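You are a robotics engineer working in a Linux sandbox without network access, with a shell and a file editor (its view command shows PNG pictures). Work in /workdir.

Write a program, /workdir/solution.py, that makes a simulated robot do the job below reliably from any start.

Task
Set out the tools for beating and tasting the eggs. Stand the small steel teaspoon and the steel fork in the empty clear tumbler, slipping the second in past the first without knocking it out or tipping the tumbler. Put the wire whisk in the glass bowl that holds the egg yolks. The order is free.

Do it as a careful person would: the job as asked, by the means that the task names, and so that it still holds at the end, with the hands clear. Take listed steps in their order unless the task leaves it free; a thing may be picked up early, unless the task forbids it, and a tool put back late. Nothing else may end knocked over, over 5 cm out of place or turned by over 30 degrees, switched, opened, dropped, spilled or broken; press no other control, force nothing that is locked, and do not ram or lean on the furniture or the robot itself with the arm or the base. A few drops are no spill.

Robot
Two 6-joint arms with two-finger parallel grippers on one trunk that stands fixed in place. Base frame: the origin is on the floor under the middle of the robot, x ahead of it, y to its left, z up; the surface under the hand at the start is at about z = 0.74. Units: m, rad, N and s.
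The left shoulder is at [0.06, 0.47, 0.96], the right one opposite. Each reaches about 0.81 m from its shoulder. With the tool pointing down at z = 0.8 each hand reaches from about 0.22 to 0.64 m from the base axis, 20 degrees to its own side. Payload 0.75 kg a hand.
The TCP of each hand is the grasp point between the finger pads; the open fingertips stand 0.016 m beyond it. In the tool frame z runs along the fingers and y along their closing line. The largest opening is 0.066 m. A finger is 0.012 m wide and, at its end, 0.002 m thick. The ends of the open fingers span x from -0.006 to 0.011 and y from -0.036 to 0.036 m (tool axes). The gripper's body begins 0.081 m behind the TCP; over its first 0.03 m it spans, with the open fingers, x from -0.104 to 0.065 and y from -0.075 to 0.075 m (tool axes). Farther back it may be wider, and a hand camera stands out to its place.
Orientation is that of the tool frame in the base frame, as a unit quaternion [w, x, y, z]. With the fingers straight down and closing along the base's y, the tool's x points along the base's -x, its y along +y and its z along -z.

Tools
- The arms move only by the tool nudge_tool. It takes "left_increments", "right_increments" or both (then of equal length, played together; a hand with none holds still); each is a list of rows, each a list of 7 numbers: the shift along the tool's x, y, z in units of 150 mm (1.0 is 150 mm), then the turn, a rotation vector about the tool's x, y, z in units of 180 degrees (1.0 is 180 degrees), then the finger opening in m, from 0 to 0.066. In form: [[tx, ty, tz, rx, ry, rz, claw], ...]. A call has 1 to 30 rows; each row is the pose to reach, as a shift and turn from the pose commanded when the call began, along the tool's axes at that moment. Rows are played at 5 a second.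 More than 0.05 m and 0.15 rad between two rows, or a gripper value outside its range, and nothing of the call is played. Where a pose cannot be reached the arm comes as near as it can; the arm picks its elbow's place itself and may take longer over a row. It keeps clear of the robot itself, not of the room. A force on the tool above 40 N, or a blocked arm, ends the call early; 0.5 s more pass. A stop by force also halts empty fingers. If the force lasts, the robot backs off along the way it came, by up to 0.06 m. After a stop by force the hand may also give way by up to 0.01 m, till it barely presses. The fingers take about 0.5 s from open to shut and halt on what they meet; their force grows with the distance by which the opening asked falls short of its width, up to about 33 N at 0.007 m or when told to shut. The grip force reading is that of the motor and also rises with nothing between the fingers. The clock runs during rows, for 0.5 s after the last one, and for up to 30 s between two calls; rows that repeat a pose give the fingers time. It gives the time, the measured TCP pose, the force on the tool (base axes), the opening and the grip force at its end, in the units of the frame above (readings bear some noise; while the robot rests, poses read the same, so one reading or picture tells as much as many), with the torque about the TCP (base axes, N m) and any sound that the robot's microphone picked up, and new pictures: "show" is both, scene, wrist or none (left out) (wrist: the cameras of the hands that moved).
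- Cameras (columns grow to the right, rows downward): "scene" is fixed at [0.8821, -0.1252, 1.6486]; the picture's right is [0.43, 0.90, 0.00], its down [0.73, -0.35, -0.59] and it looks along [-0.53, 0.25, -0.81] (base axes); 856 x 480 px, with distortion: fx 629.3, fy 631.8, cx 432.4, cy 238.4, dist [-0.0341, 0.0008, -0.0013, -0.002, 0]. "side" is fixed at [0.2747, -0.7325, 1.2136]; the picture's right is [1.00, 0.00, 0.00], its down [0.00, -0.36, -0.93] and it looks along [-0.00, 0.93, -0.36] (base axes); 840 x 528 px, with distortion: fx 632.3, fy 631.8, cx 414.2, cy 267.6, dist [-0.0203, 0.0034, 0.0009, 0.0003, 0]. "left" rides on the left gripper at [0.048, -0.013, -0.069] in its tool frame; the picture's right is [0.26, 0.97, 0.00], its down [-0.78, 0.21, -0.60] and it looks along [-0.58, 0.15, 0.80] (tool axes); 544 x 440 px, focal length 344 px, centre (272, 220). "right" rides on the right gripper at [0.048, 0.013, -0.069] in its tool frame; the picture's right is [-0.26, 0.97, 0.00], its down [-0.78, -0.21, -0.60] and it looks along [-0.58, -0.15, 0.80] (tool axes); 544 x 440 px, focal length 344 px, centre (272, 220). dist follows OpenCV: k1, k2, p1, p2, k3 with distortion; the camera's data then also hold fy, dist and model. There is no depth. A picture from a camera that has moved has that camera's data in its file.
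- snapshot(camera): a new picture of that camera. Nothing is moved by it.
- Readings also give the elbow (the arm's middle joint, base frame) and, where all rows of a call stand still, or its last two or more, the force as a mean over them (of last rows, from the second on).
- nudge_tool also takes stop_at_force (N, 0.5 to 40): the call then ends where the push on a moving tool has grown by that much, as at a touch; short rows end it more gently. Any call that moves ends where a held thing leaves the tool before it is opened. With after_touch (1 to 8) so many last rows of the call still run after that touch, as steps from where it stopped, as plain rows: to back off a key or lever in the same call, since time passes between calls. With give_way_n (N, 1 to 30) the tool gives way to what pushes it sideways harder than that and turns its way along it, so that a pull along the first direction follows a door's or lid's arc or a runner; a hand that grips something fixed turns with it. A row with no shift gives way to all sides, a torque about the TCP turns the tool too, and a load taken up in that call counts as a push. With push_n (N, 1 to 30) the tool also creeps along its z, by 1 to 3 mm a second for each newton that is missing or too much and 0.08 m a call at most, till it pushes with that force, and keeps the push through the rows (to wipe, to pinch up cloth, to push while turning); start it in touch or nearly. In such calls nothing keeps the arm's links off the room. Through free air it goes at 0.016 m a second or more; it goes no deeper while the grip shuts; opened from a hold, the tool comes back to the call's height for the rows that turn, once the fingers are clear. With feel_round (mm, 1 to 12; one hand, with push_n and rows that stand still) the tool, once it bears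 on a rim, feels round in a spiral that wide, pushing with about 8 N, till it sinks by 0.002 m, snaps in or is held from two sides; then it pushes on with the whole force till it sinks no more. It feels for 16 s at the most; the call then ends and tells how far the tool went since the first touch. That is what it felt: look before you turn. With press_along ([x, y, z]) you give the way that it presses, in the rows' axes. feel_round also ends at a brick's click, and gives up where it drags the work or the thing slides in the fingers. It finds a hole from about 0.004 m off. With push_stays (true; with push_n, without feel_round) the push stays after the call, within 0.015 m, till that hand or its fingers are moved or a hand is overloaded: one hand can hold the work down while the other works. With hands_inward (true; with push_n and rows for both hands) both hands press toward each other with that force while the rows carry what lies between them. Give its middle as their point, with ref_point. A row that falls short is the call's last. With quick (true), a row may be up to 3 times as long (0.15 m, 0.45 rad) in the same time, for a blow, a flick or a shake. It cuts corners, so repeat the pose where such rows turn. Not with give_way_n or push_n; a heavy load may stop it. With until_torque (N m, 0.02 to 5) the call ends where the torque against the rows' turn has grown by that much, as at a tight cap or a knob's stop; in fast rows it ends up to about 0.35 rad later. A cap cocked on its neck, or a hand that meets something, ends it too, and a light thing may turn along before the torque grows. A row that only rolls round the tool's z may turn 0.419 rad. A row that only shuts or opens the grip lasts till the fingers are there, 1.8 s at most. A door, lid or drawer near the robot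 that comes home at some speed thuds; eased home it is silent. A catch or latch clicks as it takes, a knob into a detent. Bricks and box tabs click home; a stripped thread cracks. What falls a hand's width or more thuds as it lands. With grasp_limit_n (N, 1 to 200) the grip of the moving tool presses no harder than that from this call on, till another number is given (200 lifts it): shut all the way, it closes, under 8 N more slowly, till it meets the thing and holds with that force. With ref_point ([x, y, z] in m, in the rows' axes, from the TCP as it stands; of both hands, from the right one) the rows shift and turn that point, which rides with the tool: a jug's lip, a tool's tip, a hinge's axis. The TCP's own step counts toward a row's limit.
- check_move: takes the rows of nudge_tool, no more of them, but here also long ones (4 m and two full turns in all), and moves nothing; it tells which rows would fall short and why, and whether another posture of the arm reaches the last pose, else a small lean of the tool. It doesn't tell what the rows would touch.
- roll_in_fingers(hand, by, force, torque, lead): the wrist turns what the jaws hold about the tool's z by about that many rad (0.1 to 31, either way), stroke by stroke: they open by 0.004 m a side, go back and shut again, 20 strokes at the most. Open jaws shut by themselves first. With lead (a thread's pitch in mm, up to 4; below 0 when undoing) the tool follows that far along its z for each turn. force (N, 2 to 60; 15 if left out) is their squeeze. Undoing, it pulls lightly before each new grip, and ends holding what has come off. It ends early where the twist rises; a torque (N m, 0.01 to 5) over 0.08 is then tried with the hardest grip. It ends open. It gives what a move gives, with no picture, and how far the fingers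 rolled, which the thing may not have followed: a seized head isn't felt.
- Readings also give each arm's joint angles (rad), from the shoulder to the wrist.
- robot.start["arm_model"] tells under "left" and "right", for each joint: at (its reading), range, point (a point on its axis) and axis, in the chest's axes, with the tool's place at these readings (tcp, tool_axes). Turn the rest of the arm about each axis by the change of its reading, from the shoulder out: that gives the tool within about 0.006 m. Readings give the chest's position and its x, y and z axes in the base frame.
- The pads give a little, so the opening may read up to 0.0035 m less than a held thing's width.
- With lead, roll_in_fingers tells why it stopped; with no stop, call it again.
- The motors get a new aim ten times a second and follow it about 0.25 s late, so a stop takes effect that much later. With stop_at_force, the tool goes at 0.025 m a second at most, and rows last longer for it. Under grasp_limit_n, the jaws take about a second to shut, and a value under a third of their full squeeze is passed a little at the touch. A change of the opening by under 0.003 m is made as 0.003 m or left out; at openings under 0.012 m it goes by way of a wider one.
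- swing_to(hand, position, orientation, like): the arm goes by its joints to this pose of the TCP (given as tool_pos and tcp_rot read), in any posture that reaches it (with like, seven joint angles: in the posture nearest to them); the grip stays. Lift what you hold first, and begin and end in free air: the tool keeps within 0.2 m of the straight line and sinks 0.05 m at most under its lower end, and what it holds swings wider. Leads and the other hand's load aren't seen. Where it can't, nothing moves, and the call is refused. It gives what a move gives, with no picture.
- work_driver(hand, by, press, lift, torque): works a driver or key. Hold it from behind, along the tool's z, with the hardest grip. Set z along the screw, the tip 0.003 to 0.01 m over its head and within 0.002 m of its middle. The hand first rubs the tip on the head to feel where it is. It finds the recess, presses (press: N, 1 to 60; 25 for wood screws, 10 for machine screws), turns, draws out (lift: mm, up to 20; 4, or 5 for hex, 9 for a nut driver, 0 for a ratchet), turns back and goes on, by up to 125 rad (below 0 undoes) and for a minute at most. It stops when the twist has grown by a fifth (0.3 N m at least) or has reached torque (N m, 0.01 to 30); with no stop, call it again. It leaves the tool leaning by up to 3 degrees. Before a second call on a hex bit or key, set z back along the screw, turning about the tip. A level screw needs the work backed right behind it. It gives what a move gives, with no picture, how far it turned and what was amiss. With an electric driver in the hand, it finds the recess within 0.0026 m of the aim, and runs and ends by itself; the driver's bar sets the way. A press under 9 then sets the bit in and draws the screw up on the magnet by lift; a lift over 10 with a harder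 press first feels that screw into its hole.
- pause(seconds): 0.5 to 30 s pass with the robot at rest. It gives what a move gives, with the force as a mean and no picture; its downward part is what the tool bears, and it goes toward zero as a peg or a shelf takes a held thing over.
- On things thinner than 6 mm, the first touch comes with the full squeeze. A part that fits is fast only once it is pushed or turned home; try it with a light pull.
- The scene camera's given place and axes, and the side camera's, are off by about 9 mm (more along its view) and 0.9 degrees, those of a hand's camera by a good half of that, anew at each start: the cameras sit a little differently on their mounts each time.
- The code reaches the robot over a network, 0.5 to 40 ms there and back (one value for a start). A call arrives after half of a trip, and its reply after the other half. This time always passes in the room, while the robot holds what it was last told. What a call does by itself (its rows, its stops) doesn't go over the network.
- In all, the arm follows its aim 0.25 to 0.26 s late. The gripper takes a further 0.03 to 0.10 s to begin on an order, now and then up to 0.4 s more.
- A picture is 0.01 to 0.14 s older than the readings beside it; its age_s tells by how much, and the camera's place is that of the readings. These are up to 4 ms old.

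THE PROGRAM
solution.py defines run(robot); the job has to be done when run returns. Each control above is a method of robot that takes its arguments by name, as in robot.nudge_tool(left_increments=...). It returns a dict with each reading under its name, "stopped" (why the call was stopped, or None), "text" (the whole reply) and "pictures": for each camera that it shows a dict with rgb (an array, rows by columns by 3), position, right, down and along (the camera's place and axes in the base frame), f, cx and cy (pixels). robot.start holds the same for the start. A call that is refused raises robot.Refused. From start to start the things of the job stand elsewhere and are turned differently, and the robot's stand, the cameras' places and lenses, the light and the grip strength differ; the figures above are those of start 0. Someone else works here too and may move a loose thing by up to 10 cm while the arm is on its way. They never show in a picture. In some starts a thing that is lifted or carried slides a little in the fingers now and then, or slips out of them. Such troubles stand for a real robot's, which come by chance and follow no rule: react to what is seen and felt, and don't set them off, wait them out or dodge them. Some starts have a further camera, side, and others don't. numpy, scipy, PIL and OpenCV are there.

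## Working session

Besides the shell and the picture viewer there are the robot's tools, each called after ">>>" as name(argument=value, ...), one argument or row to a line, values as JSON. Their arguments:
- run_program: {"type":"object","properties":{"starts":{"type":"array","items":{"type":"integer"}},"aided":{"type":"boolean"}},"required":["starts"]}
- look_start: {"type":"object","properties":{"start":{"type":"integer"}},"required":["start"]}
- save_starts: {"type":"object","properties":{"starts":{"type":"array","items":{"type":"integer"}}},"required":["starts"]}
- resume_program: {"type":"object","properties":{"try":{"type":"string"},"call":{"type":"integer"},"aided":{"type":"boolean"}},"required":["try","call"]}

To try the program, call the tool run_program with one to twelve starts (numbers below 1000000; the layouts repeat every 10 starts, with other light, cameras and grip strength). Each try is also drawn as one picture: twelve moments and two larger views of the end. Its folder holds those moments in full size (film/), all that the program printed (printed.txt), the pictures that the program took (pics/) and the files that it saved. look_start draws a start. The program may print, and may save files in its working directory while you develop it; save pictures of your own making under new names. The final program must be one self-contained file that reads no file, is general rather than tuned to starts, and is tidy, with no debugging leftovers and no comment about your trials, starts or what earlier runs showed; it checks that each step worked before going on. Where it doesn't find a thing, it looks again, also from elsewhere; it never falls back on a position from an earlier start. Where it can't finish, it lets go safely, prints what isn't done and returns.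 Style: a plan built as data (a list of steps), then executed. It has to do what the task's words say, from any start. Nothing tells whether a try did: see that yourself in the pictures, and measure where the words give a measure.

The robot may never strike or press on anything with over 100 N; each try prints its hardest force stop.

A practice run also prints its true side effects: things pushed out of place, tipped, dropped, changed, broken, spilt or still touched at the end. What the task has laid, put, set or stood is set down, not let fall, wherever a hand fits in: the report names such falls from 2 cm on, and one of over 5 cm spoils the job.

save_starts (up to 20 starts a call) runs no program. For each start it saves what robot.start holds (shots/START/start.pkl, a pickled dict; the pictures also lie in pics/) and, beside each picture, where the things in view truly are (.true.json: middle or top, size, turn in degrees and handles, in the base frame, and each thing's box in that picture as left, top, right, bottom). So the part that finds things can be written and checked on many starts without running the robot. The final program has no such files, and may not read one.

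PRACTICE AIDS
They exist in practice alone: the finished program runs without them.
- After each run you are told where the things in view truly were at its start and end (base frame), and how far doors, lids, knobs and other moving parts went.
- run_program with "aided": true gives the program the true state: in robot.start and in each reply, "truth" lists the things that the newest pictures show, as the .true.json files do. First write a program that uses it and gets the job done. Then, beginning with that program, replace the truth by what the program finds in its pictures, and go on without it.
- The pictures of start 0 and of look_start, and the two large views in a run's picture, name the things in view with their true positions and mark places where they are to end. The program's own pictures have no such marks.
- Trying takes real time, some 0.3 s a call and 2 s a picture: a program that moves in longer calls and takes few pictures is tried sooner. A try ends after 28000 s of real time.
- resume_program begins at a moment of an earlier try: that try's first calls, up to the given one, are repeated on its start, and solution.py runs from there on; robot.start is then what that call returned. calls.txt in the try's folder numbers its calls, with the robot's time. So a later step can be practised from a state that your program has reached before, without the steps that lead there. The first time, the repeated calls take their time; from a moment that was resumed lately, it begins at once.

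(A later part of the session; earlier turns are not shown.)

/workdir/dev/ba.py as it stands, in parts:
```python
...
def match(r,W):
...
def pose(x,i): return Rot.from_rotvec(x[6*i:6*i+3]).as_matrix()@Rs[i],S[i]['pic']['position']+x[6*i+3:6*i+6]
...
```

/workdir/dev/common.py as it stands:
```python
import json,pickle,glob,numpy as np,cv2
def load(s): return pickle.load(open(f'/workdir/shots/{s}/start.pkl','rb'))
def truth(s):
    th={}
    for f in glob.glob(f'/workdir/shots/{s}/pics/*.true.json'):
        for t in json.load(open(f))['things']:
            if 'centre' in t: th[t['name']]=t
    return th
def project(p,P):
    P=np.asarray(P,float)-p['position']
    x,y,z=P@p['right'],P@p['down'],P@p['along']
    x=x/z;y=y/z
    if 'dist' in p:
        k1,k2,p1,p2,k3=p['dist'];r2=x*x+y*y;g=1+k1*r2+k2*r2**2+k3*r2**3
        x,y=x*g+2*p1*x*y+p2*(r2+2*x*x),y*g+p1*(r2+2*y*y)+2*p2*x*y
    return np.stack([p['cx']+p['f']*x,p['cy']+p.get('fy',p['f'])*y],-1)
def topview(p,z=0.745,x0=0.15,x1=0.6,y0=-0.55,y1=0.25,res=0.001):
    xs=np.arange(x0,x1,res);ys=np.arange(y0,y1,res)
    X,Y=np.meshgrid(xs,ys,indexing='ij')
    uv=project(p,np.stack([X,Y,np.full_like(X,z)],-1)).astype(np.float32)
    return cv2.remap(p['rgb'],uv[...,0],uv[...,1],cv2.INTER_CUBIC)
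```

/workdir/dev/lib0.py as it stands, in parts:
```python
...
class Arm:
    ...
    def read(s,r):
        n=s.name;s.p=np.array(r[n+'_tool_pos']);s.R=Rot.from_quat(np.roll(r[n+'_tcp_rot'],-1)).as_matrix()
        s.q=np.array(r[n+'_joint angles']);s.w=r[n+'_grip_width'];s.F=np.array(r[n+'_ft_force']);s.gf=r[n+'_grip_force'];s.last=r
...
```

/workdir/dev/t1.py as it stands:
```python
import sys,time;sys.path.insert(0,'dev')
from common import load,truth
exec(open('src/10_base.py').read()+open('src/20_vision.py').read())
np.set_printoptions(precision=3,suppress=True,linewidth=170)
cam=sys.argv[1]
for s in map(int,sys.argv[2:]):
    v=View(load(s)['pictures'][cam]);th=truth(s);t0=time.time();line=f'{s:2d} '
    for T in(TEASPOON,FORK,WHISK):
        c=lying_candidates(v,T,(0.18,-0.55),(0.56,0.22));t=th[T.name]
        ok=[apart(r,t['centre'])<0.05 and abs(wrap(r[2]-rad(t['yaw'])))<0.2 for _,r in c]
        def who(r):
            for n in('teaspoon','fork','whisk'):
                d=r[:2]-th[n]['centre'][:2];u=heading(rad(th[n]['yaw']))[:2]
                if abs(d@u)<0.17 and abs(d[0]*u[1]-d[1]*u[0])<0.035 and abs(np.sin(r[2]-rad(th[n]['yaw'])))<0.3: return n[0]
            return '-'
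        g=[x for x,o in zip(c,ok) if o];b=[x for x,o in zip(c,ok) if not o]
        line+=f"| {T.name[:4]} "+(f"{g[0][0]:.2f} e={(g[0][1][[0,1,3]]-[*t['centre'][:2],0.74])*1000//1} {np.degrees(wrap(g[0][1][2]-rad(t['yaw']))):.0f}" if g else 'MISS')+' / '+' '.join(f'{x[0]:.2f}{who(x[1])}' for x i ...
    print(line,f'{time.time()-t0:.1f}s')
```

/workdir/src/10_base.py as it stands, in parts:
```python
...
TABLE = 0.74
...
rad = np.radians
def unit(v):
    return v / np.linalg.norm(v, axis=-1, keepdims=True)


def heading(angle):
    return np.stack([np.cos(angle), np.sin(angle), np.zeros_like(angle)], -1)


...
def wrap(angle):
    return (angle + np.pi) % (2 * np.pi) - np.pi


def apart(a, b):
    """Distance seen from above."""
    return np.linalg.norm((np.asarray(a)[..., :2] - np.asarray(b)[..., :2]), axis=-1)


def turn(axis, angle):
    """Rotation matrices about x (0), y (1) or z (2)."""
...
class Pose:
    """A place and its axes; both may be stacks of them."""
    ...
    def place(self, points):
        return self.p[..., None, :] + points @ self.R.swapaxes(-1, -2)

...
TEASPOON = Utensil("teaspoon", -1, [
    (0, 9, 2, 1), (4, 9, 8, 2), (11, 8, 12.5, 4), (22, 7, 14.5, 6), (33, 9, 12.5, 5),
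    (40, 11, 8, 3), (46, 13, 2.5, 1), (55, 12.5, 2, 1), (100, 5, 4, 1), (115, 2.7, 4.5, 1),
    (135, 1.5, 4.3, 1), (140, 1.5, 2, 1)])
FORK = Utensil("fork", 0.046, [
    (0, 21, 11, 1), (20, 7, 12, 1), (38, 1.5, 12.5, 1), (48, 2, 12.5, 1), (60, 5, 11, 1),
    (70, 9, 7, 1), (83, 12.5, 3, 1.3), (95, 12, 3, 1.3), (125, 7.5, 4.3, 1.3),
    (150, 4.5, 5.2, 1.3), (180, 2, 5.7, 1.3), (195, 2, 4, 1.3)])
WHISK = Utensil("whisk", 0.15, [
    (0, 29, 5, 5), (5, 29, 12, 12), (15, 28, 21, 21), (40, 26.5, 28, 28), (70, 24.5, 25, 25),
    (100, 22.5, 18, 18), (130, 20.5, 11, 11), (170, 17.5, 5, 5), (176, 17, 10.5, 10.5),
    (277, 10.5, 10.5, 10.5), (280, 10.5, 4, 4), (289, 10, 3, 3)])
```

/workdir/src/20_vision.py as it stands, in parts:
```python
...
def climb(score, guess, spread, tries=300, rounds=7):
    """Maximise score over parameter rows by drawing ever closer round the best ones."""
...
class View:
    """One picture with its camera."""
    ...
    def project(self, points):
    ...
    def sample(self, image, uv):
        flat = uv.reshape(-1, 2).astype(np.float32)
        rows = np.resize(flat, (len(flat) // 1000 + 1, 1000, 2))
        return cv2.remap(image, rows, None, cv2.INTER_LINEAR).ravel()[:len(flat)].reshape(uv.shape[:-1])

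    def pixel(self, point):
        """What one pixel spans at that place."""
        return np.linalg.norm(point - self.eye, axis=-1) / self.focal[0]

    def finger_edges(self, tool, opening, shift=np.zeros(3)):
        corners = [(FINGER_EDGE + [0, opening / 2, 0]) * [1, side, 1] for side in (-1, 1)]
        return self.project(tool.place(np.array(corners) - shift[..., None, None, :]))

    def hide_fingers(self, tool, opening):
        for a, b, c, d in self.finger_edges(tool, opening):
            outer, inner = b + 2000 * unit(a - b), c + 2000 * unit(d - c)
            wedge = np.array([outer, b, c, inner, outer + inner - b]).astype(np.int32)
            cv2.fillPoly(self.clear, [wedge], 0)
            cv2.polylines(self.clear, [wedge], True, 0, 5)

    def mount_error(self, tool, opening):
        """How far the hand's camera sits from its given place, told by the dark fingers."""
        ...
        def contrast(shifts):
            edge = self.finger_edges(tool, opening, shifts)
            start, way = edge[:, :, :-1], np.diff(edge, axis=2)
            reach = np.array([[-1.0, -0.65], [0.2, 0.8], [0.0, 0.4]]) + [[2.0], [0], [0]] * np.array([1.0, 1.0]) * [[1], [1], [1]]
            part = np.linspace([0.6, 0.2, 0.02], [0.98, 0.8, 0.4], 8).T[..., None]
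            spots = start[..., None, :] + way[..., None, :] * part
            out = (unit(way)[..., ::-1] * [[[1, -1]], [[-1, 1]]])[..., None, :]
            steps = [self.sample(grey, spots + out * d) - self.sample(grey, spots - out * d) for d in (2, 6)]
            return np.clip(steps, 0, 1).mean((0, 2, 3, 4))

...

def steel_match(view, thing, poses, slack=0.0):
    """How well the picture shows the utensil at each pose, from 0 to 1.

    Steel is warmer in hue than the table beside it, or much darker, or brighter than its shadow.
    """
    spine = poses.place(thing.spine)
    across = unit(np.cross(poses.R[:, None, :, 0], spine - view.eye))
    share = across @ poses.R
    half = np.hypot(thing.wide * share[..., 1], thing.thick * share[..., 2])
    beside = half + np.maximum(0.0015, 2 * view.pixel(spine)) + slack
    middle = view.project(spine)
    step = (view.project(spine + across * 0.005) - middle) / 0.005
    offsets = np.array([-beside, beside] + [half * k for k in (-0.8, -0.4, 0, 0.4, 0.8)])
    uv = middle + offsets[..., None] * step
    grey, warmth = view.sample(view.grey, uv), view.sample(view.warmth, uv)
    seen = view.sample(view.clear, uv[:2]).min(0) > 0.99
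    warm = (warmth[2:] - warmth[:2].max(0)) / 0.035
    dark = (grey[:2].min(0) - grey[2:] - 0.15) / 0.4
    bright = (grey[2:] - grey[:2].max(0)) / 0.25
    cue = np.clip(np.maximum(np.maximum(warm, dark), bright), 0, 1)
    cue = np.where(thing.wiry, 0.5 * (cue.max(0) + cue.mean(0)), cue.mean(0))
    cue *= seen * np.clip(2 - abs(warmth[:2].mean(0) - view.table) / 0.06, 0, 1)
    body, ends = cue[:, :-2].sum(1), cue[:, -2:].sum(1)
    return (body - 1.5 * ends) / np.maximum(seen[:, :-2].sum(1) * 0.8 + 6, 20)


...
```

View /workdir/pics/v.png

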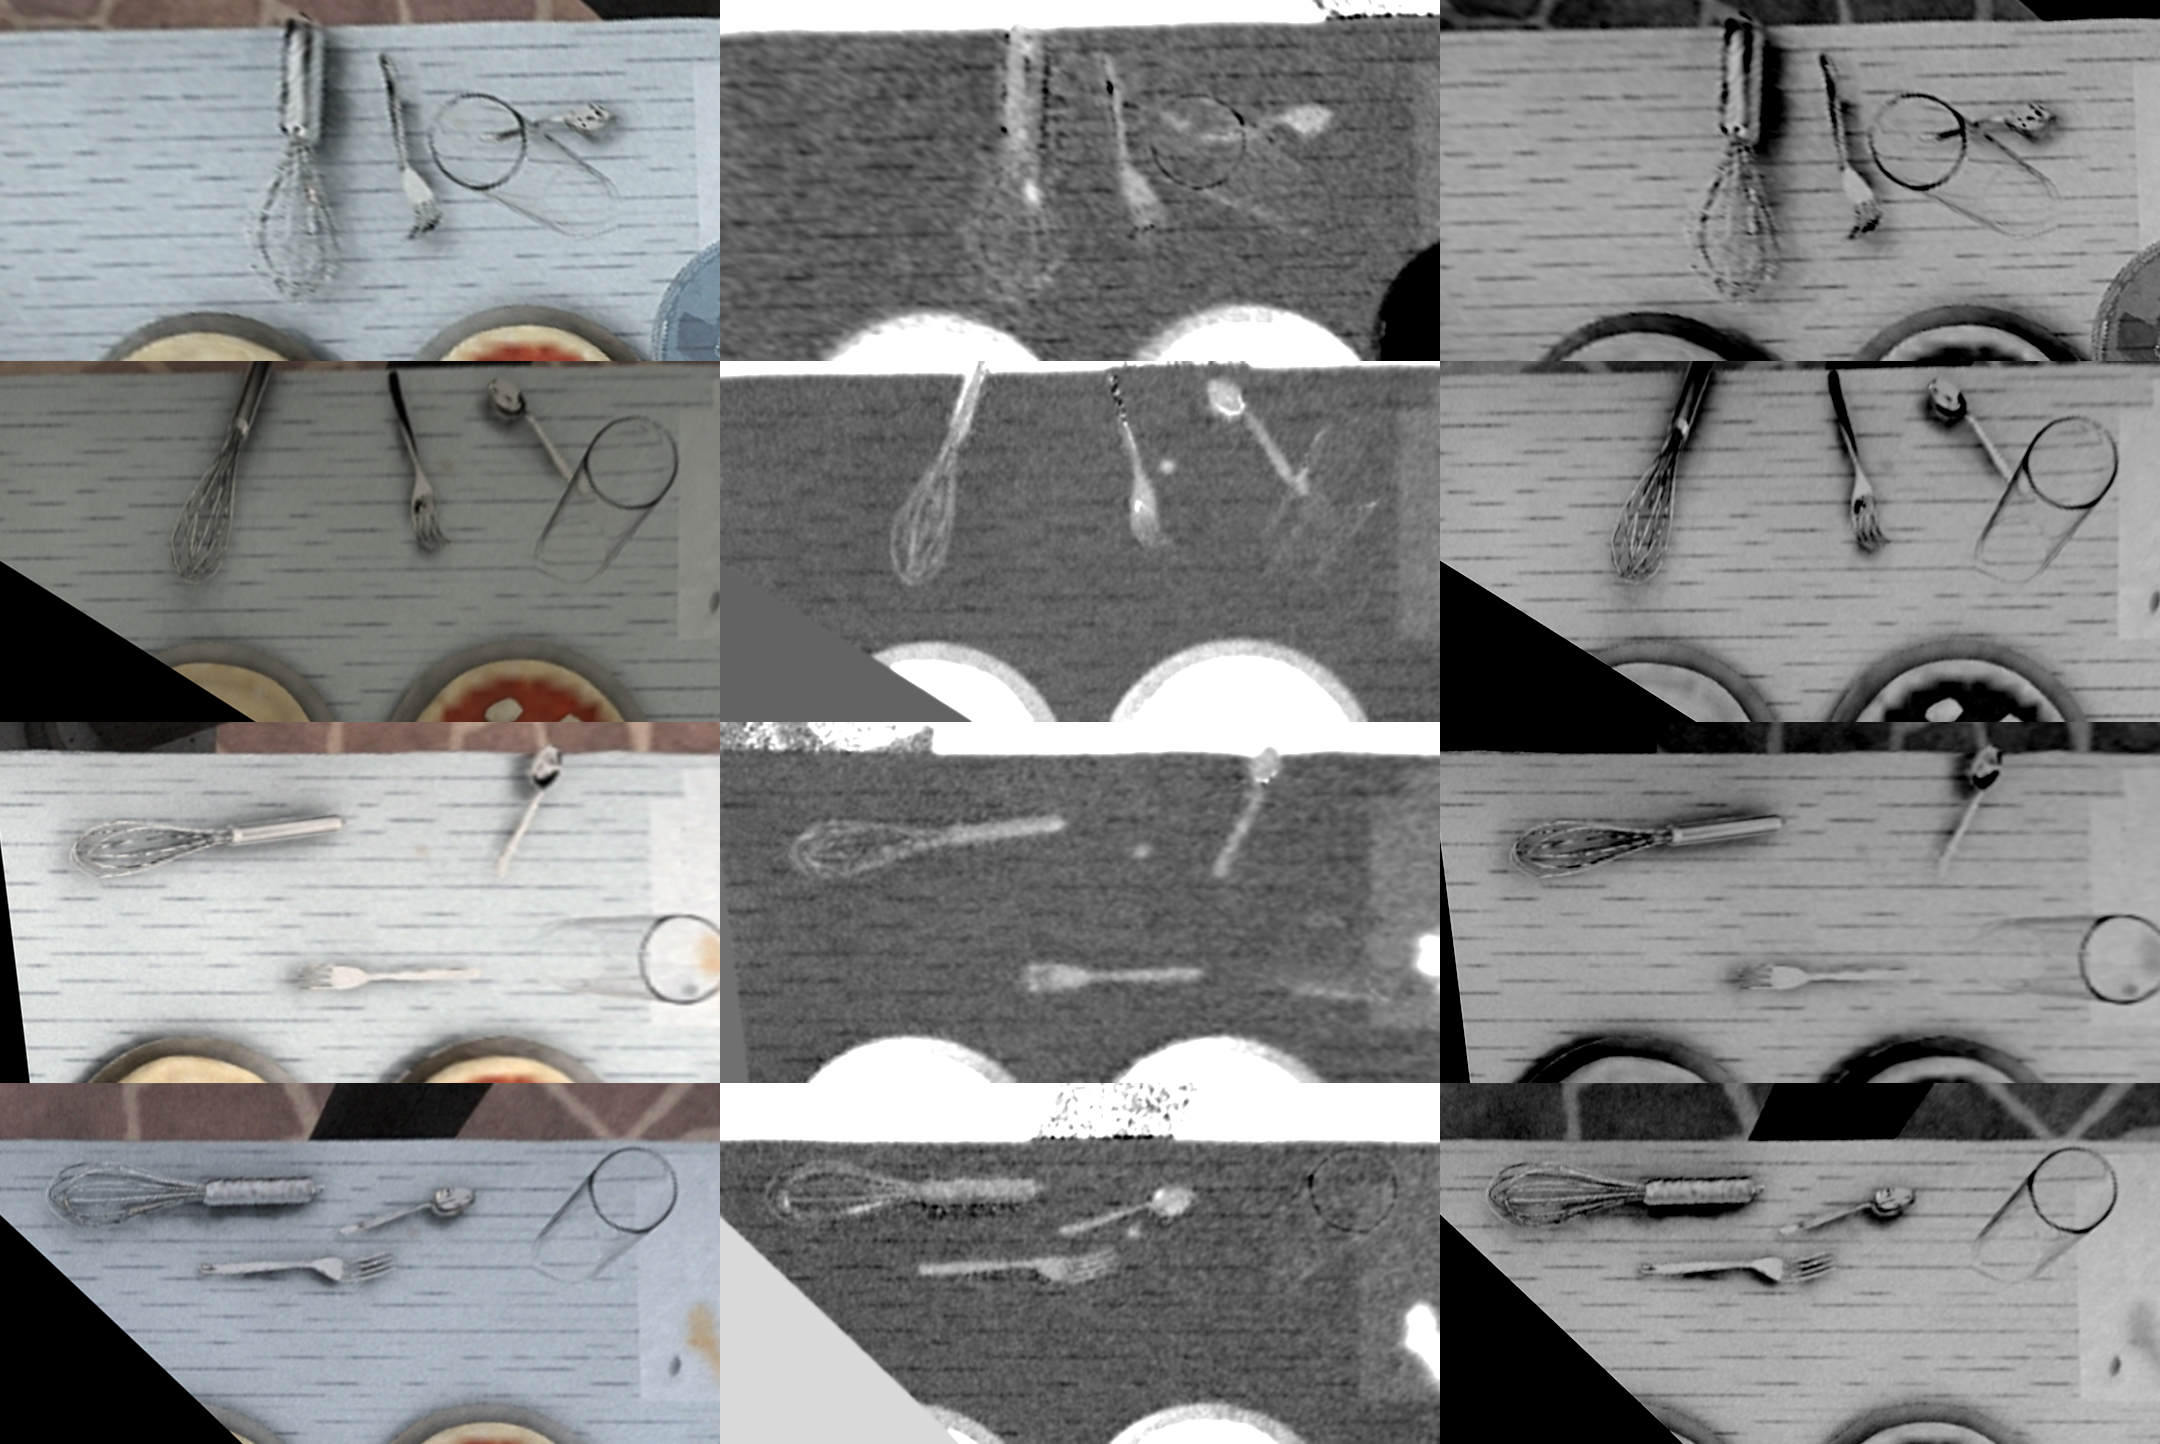

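```bash
cd /workdir && python3 - <<'E'
s=open('src/20_vision.py').read()
a=s.index('def steel_match');
s=s[:a]+'''def steel_match(view, thing, poses, slack=0.0, unseen=0.35):
    """How well the picture shows the utensil at each pose; 1 is a perfect match.

    Steel is warmer in hue than the table, or mirrors something far darker.
    """
    spine = poses.place(thing.spine)
    across = unit(np.cross(poses.R[:, None, :, 0], spine - view.eye))
    share = across @ poses.R
    half = np.hypot(thing.wide * share[..., 1], thing.thick * share[..., 2])
    beside = half + np.maximum(0.0015, 2.2 * view.pixel(spine)) + slack
    middle = view.project(spine)
    step = (view.project(spine + across * 0.005) - middle) / 0.005
    offsets = np.array([-beside, beside] + [half * k for k in (-0.85, -0.55, -0.25, 0.25, 0.55, 0.85)])
    uv = middle + offsets[..., None] * step
    grey, warmth = view.sample(view.grey, uv), view.sample(view.tint, uv)
    seen = view.sample(view.open, uv[:2]).min(0) > 0.99
    warm = (warmth[2:] - 0.004) / np.where(thing.wiry, 0.018, 0.028)
    dark = (grey[:2].min(0) - grey[2:] - 0.2) / 0.35
    bright = (grey[2:] - grey[:2].max(0) - 0.1) / 0.3
    halves = np.clip(np.maximum(np.maximum(warm, dark), bright), 0, 1).reshape(2, 3, *half.shape)
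    cue = np.where(thing.wiry, halves.max(1), halves.mean(1))
    cue = 0.5 * (cue.min(0) + cue.mean(0)) - np.clip((warmth[:2].max(0) - 0.015) / 0.03, 0, 1)
    body = np.where(seen, cue, unseen)[:, :-2].mean(1)
    return body - 0.08 * np.clip(cue * seen, 0, 1)[:, -2:].sum(1)


def lying(rows):
    """Poses on the table from rows of x, y, yaw and height."""
    rows = np.asarray(rows, float)
    return Pose(rows[..., [0, 1, 3]], turn(2, rows[..., 2]))


def table_grid(low, high, step, height=TABLE):
    x, y = np.meshgrid(*(np.arange(a, b, step) for a, b in zip(low, high)), indexing="ij")
    return np.stack([x, y, np.full_like(x, height)], -1)


def lying_candidates(view, thing, low, high, count=6):
    """The best places for a utensil within a rectangle of the table, as (score, pose)."""
    spots = table_grid(low, high, 0.002, TABLE + 0.006)
    uv = view.project(spots)
    cue = np.maximum(view.sample(view.tint, uv) / 0.03, (view.sample(view.shade, uv) - 0.4) / 0.5)
    cue = cv2.GaussianBlur(np.clip(cue, 0, 1), (0, 0), 0.8)
    cue *= cv2.blur(view.sample(view.open, uv), (11, 11)) > 0.8
    cue[::2] = cue[:, ::2] = 0
    seeds = spots.reshape(-1, 3)[np.argsort(-cue, axis=None)[:600]]
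    anchor = thing.length * 0.2
    found = []
    for yaw in rad(np.arange(0, 360, 4)):
        rows = np.c_[(seeds + heading(yaw) * anchor)[:, :2], np.full((len(seeds), 2), [yaw, TABLE])]
        found.append(np.c_[steel_match(view, thing, lying(rows), 0.002), rows])
    found = np.concatenate(found)
    result = []
    for _ in range(count):
        row = found[found[:, 0].argmax(), 1:]
        found[(apart(found[:, 1:3], row) < 0.03) & (abs(wrap(found[:, 3] - row[2])) < 0.4), 0] = -1
        row, score = climb(lambda rows: steel_match(view, thing, lying(rows)), row, [0.004, 0.004, 0.04, 0.003], 200, 6)
        result.append((score, row))
    return sorted(result, key=lambda c: -c[0])
'''
s=s.replace('''    def finger_edges(''','''    def learn_table(self):
        """Measure every pixel's warmth and darkness against the bare table near it."""
        spots = table_grid((0.25, -0.55), (0.55, 0.3), 0.004)
        uv = self.project(spots)
        shown = self.sample(self.clear, uv) > 0.99
        if shown.sum() < 50:
            self.tint = self.shade = self.open = np.zeros_like(self.grey)
            return
        grey, warmth = (self.sample(image, uv[shown]) for image in (self.grey, self.warmth))
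        level = np.percentile(grey, 70)
        counts, edges = np.histogram(warmth[grey > level - 0.3], np.arange(-0.6, 0.6, 0.005))
        hue = edges[np.convolve(counts, np.ones(5), "same").argmax()]
        sigma = min(40, 0.03 / self.pixel(spots[shown]).min()) / 4
        for width in (0.04, 0.022):
            bare = (abs(self.warmth - hue) < width) & (self.grey > level - 0.45) & (self.clear > 0)

            def spread(image):
                small = cv2.resize(np.float32(image), None, fx=0.25, fy=0.25, interpolation=cv2.INTER_AREA)
                return cv2.resize(cv2.GaussianBlur(small, (0, 0), sigma), image.shape[::-1])

            weight = spread(bare) + 0.01
            hue = (spread(bare * self.warmth) + 0.01 * hue) / weight
            level = (spread(bare * self.grey) + 0.01 * level) / weight
        self.tint, self.shade = np.float32(self.warmth - hue), np.float32(level - self.grey)
        self.open = self.clear * (abs(self.tint) < 0.1)

    def finger_edges(''')
s=s.replace("            reach = np.array([[-1.0, -0.65], [0.2, 0.8], [0.0, 0.4]]) + [[2.0], [0], [0]] * np.array([1.0, 1.0]) * [[1], [1], [1]]\n","")
open('src/20_vision.py','w').write(s)
E
sed -i 's/;th=truth(s);t0/;v.learn_table();th=truth(s);t0/' dev/t1.py; python3 dev/t1.py scene $(seq 0 19)
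```

```text
 0 | teas 0.93 e=[-20.  24.   2.] -1 / 0.84f 0.79f 0.70f | fork 1.00 e=[-24.  22.   1.] -1 / 0.69f 0.68t 0.54w | whis 0.90 e=[-25.  21.  -6.] -0 / 0.80w 0.69f 0.65f  5.9s
 1 | teas 0.92 e=[-7. -4.  5.] -0 / 0.81f 0.80f 0.74f | fork 0.96 e=[-12.  -3.   2.] 1 / 0.79f 0.73t 0.62f | whis 0.79 e=[-22.  -6.  -8.] 1 / 0.77f 0.72f 0.66w  4.8s
 2 | teas 0.87 e=[23. -9. -9.] 1 / 0.86f 0.83f 0.69f | fork 0.96 e=[25. -8. -2.] -0 / 0.64f 0.55w 0.55w | whis 0.74 e=[21.  0. -4.] -1 / 0.61t 0.57- 0.56f  4.5s
 3 | teas 0.89 e=[ 6.  9. -4.] 0 / 0.84f 0.78f 0.67f | fork 0.92 e=[ 6.  9. -6.] 1 / 0.67t 0.59f 0.58f | whis 0.82 e=[ 9. 10. -3.] -1 / 0.68f 0.58w 0.57f  4.5s
 4 | teas 0.89 e=[-19.  22.   3.] 1 / 0.86f 0.80f 0.76f | fork 0.91 e=[-21.  21.  -2.] -1 / 0.64- 0.64f 0.63f | whis 0.78 e=[-18.  19.  -1.] 2 / 0.68w 0.65f 0.55f  4.7s
 5 | teas 0.95 e=[  0. -16.  -3.] 2 / 0.83f 0.83f 0.71f | fork 0.99 e=[  1. -13.  -6.] 1 / 0.67t 0.65f 0.59f | whis 0.83 e=[  0. -13.  -6.] 1 / 0.67f 0.62f 0.60f  4.6s
 6 | teas 0.92 e=[19. -9. -1.] -1 / 0.88f 0.85f 0.73w | fork 0.99 e=[18. -8. -5.] -1 / 0.65t 0.63w 0.56w | whis 0.86 e=[17. -6. -7.] -1 / 0.77w 0.71w 0.64w  4.3s
 7 | teas 0.96 e=[18.  1. -1.] 1 / 0.79f 0.78f 0.69t | fork 0.97 e=[17. -1. -1.] -0 / 0.66t 0.62f 0.60f | whis 0.85 e=[ 5. -3. -6.] 3 / 0.68f 0.63f 0.62f  4.4s
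 8 | teas 0.88 e=[  2. -17.   4.] 0 / 0.89f 0.79f 0.69f | fork 0.94 e=[ -2. -15.  -2.] -1 / 0.67t 0.53w 0.51w | whis 0.77 e=[ -1. -14.   0.] -0 / 0.68w 0.66w 0.65w  5.0s
 9 | teas 0.88 e=[ 31. -13.  -9.] 0 / 0.81f 0.73f 0.67t | fork 1.00 e=[ 27. -11. -10.] -0 / 0.67t 0.66f 0.58w | whis 0.74 e=[ 25. -11.  -9.] 1 / 0.63- 0.62- 0.61w  4.4s
10 | teas 0.70 e=[ -2. -28.  -3.] 3 / 0.67- 0.63- 0.61- | fork MISS / 0.68- 0.65- 0.64- | whis 0.63 e=[  9. -36.   0.] 4 / 0.68- 0.56- 0.54-  4.2s
11 | teas 0.94 e=[-6. -8.  4.] 0 / 0.79f 0.78f 0.78f | fork 0.95 e=[-11.  -5.  -4.] 0 / 0.73f 0.71t 0.54w | whis 0.78 e=[-17.  -6.  -8.] -0 / 0.72f 0.68f 0.66w  4.5s
12 | teas 0.98 e=[-10.  -5.   0.] 1 / 0.84t 0.74t 0.70f | fork 1.00 e=[-7. -5.  4.] -0 / 0.70t 0.62t 0.61f | whis 0.78 e=[-17.  -7.  -4.] -1 / 0.63w 0.61t 0.58t  4.3s
13 | teas 0.94 e=[-7. -9.  5.] 0 / 0.83f 0.78f 0.71f | fork 0.99 e=[-6. -8.  6.] 1 / 0.76t 0.61f 0.60f | whis 0.87 e=[-14. -12.  -5.] 0 / 0.75w 0.69f 0.62w  4.4s
14 | teas 0.97 e=[-23.  14.  -2.] 1 / 0.87f 0.84f 0.76f | fork 0.98 e=[-22.  17.  -8.] -0 / 0.67t 0.66f 0.65f | whis 0.71 e=[-35.  13.   1.] 2 / 0.66f 0.60f 0.59w  4.5s
15 | teas 0.99 e=[20.  3. -2.] 2 / 0.80f 0.75f 0.70f | fork 0.99 e=[19.  2. -7.] 0 / 0.71f 0.66t 0.61f | whis 0.77 e=[20. -1. -7.] 1 / 0.74f 0.72f 0.63f  4.3s
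16 | teas 0.91 e=[ 4. -9.  2.] 1 / 0.83f 0.78f 0.67f | fork 0.96 e=[  4. -11.   5.] -0 / 0.63t 0.62f 0.50w | whis 0.77 e=[ 5. -3. -2.] 0 / 0.71w 0.64w 0.60w  4.5s
17 | teas 0.97 e=[12.  2. -3.] 2 / 0.76f 0.67- 0.63w | fork 0.91 e=[14.  3. -6.] 1 / 0.68t 0.68w 0.60w | whis 0.75 e=[29.  5.  7.] 2 / 0.54f 0.54w 0.54f  4.4s
18 | teas 0.99 e=[-8. 17. -8.] 1 / 0.88f 0.81f 0.73w | fork 0.94 e=[-10.  17. -12.] 2 / 0.78w 0.75w 0.74w | whis 0.72 e=[ 0. 20. -6.] 1 / 0.62f 0.55f  5.4s
19 | teas 0.88 e=[12.  3. -3.] 1 / 0.89f 0.77f 0.71f | fork 0.97 e=[13. -1.  3.] -1 / 0.79w 0.67t 0.59w | whis 0.82 e=[12.  0. -1.] 1 / 0.64w 0.59f 0.58f  4.5s
```

```bash
cd /workdir && cat > dev/t2.py <<'E'
import sys,time,pickle;sys.path.insert(0,'dev')
from common import load,truth
exec(open('src/10_base.py').read()+open('src/20_vision.py').read())
np.set_printoptions(precision=3,suppress=True,linewidth=170)
def draw(im,v,T,pose,col):
    sp=pose.place(T.spine[:-2]);ac=unit(np.cross(pose.R[:,0],sp-v.eye));sh=ac@pose.R;h=np.hypot(T.wide[:-2]*sh[:,1],T.thick[:-2]*sh[:,2])[:,None]
    for k in(-1,1):
        for q in v.project(sp+k*h*ac): cv2.circle(im,tuple(np.round(q*8).astype(int)),8,col,-1,cv2.LINE_AA,3)
if __name__=='__main__':
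  ims=[]
  for st in(0,1,6,8):
    d=pickle.load(open(f'runs/004_start{st}/data.pkl','rb'));th=d['th']
    for hand in('right','left'):
        E=[]
        for s in d['shots']:
            if s['hand']==hand and s['tag'] in('survey','yaw0','yaw65','yaw-65','lower','ins35_-0.05_0.9','ins-35_0.17_1.0'):
                e,c=View(s['pic']).mount_error(Pose(s['p'],s['R']),s['w']);E.append([*e*1000,c])
        E=np.array(E);print(st,hand,E.round(1).tolist())
    for s in d['shots']:
        if s['hand']!='right' or s['tag'] not in('survey','yaw0','yaw65','yaw-65','lower'): continue
        v=View(s['pic']);tool=Pose(s['p'],s['R']);e,c=v.mount_error(tool,s['w']);v.eye+=tool.R@e;v.hide_fingers(tool,s['w']);v.learn_table()
        im=(s['pic']['rgb'][...,::-1]*(0.6+0.4*v.clear[...,None])+60*(1-v.clear[...,None])*[1,0,0]).astype(np.uint8);line=f"{st} {s['tag']:7s}"
        for T,col in((TEASPOON,(0,255,0)),(FORK,(0,0,255)),(WHISK,(255,0,255))):
            c=lying_candidates(v,T,(0.18,-0.55),(0.56,0.22),4);t=th[T.name]
            ok=[apart(r,t['centre'])<0.05 and abs(wrap(r[2]-rad(t['yaw'])))<0.2 for _,r in c]
            g=[x for x,o in zip(c,ok) if o];b=[x for x,o in zip(c,ok) if not o]
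            line+=f"| {T.name[:4]} "+(f"{g[0][0]:.2f} e={(g[0][1][[0,1,3]]-[*t['centre'][:2],0.74])*1000//1} {np.degrees(wrap(g[0][1][2]-rad(t['yaw']))):.0f}" if g else 'MISS')+' / '+' '.join(f'{x[0]:.2f}' for x in b[:2])+' '
            if g: draw(im,v,T,lying(g[0][1]),col)
        print(line)
        if s['tag']!='yaw0':ims.append(im)
  cv2.imwrite('pics/v.png',np.vstack([np.hstack(ims[i:i+4]) for i in range(0,16,4)]))
E
python3 dev/t2.py
```

```text
0 right [[-0.8, -1.2, 3.4, 0.9], [-1.4, -1.3, 3.7, 0.8], [-1.9, -1.3, 3.4, 0.9], [-0.2, 0.0, -0.2, 0.6], [-1.6, -2.1, 4.0, 0.7], [-1.2, -2.3, 3.7, 0.9], [-0.9, -2.2, 4.2, 0.9]]
0 left [[-5.3, -6.4, -4.3, 0.7], [-4.2, -5.9, -3.9, 0.7], [-3.7, -5.0, -4.0, 0.9], [-5.0, -4.2, -3.9, 0.8], [-5.1, -4.2, -5.0, 0.6], [-6.2, -4.8, -4.1, 0.7]]
0 survey | teas 0.99 e=[ 15. -15.  -9.] -1 / 0.70 0.63 | fork 1.00 e=[ 11. -14.  -4.] -0 / 0.71 0.53 | whis 0.97 e=[ 16. -16.  -3.] -1 / 0.67 0.67 
0 yaw-65 | teas MISS / 0.53 0.52 | fork 0.50 e=[47.  1.  2.] -0 / 0.52 0.43 | whis 0.78 e=[19. -9.  1.] 0 / 0.66 0.64 
0 yaw0   | teas MISS / 0.58 0.55 | fork 0.80 e=[ 2. -6.  9.] 1 / 0.54 0.52 | whis MISS / 0.56 0.53 
0 yaw65  | teas 0.95 e=[ 1. -7. -1.] 0 / 0.64 0.62 | fork 0.94 e=[-2. -8.  4.] 0 / 0.67 0.51 | whis MISS / 0.72 0.64 
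0 lower  | teas 0.71 e=[ -1. -12.  -6.] -1 / 0.55 0.42 | fork 0.70 e=[-5. -9.  6.] 0 / 0.54 0.44 | whis 0.61 e=[  4. -10.   0.] 1 / 0.57 0.55 
1 right [[-4.2, 1.2, -3.0, 0.9], [-4.4, 0.8, -3.4, 0.8], [-4.6, 1.6, -3.8, 0.7], [-1.5, 5.7, -10.4, 0.6], [-6.0, 1.3, -3.0, 0.7], [-4.9, 1.4, -3.8, 0.8], [-4.7, 0.9, -3.2, 0.8]]
1 left [[0.6, -1.4, -2.6, 0.6], [0.3, -2.1, -1.7, 0.8], [1.4, -3.0, -1.9, 0.8], [2.3, -2.5, -2.1, 0.9], [3.1, -1.6, -3.3, 0.6], [1.3, -0.6, -1.6, 0.9]]
1 survey | teas 0.89 e=[ -5. -18.   9.] -2 / 0.65 0.54 | fork 0.89 e=[  3. -14.   6.] -1 / 0.45 | whis MISS / 0.65 0.65 
1 yaw-65 | teas 0.84 e=[ -3. -12.   7.] -1 / 0.52 0.51 | fork 0.70 e=[ 7. -9.  0.] -2 / 0.66 0.53 | whis 0.54 e=[  4. -21.  -5.] 1 / 0.54 0.51 
1 yaw0   | teas 0.92 e=[ -3. -11.   9.] -1 / 0.53 0.49 | fork MISS / 0.68 0.64 | whis MISS / 0.55 0.51 
1 yaw65  | teas 0.52 e=[ -4. -10.  -4.] -1 / 0.44 0.36 | fork MISS / 0.56 0.39 | whis MISS / 0.46 0.45 
1 lower  | teas MISS / 0.56 0.55 | fork 0.50 e=[-46. -13. -10.] -3 / 0.51 0.51 | whis MISS / 0.50 0.49 
6 right [[-4.9, -0.2, -0.2, 0.9], [-4.9, 0.0, -0.1, 0.8], [-4.9, -0.8, -0.3, 0.7], [-2.1, 1.1, -3.6, 0.7], [-3.7, 0.0, -0.2, 0.7], [-3.6, 0.2, 0.3, 0.8], [-4.1, 0.9, -0.1, 0.8]]
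6 left [[4.1, 1.0, -1.4, 0.6], [3.8, 2.4, -0.9, 0.7], [2.8, 2.8, -0.6, 0.7], [1.2, 1.9, -0.4, 0.9], [7.3, 4.5, -12.5, 0.7], [1.9, 0.5, -1.3, 0.9]]
6 survey | teas 0.77 e=[-10.  11.   5.] 2 / 0.73 0.59 | fork 1.00 e=[-10.  13.  -1.] 2 / 0.64 0.57 | whis 0.93 e=[-1. 11. -1.] 3 / 0.75 
6 yaw-65 | teas 0.65 e=[-2.  5. -9.] 1 / 0.72 0.64 | fork 0.83 e=[-9.  2.  0.] 1 / 0.57 0.57 | whis 0.73 e=[-4. -2. -5.] 4 / 0.60 0.57 
6 yaw0   | teas 0.85 e=[-5.  8. -5.] 1 / 0.65 0.57 | fork 0.87 e=[-6.  6. -8.] 1 / 0.63 0.61 | whis MISS / 0.65 0.60 
6 yaw65  | teas 0.89 e=[-10.   3.   3.] 1 / 0.50 0.45 | fork 0.59 e=[-14.   4.  -6.] 1 / 0.60 0.47 | whis MISS / 0.46 0.45 
6 lower  | teas MISS / 0.52 0.49 | fork 0.61 e=[-10.  -1.   1.] 1 / 0.46 0.41 | whis 0.47 e=[ 32.  -5. -10.] 4 / 0.50 0.48 
8 right [[0.9, -5.4, -2.7, 0.9], [1.0, -5.6, -3.0, 0.8], [0.4, -5.4, -3.4, 0.8], [4.5, -1.3, -12.6, 0.6], [2.9, -7.8, -8.8, 0.5], [0.3, -6.7, -3.2, 0.8], [0.9, -6.2, -2.9, 0.9]]
8 left [[2.2, -3.0, -5.9, 0.7], [3.2, -4.3, -6.0, 0.9], [5.1, -4.9, -8.2, 0.8], [4.8, -2.8, -6.7, 0.9], [3.6, -2.5, -4.7, 0.5], [3.0, -2.1, -6.0, 0.9]]
8 survey | teas 0.97 e=[-15.  11.   5.] -3 / 0.77 0.69 | fork 1.00 e=[-19.  10.  -7.] -3 / 0.63 0.61 | whis MISS / 0.60 0.60 
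8 yaw-65 | teas 0.79 e=[-6.  3. -7.] -6 / 0.81 0.62 | fork 0.95 e=[-22.   0.  -2.] -5 / 0.51 | whis MISS / 0.66 0.65 
8 yaw0   | teas 0.92 e=[-9.  3.  5.] -8 / 0.70 0.66 | fork 0.98 e=[-18.   3.  -8.] -6 / 0.51 | whis MISS / 0.68 0.66 
8 yaw65  | teas 0.95 e=[-15.   0.  10.] -7 / 0.63 0.55 | fork MISS / 0.60 0.56 | whis MISS / 0.47 0.45 
8 lower  | teas MISS / 0.42 0.37 | fork 0.43 e=[-42.  -1.  -4.] -6 / 0.37 0.37 | whis MISS / 0.42 0.41 
```

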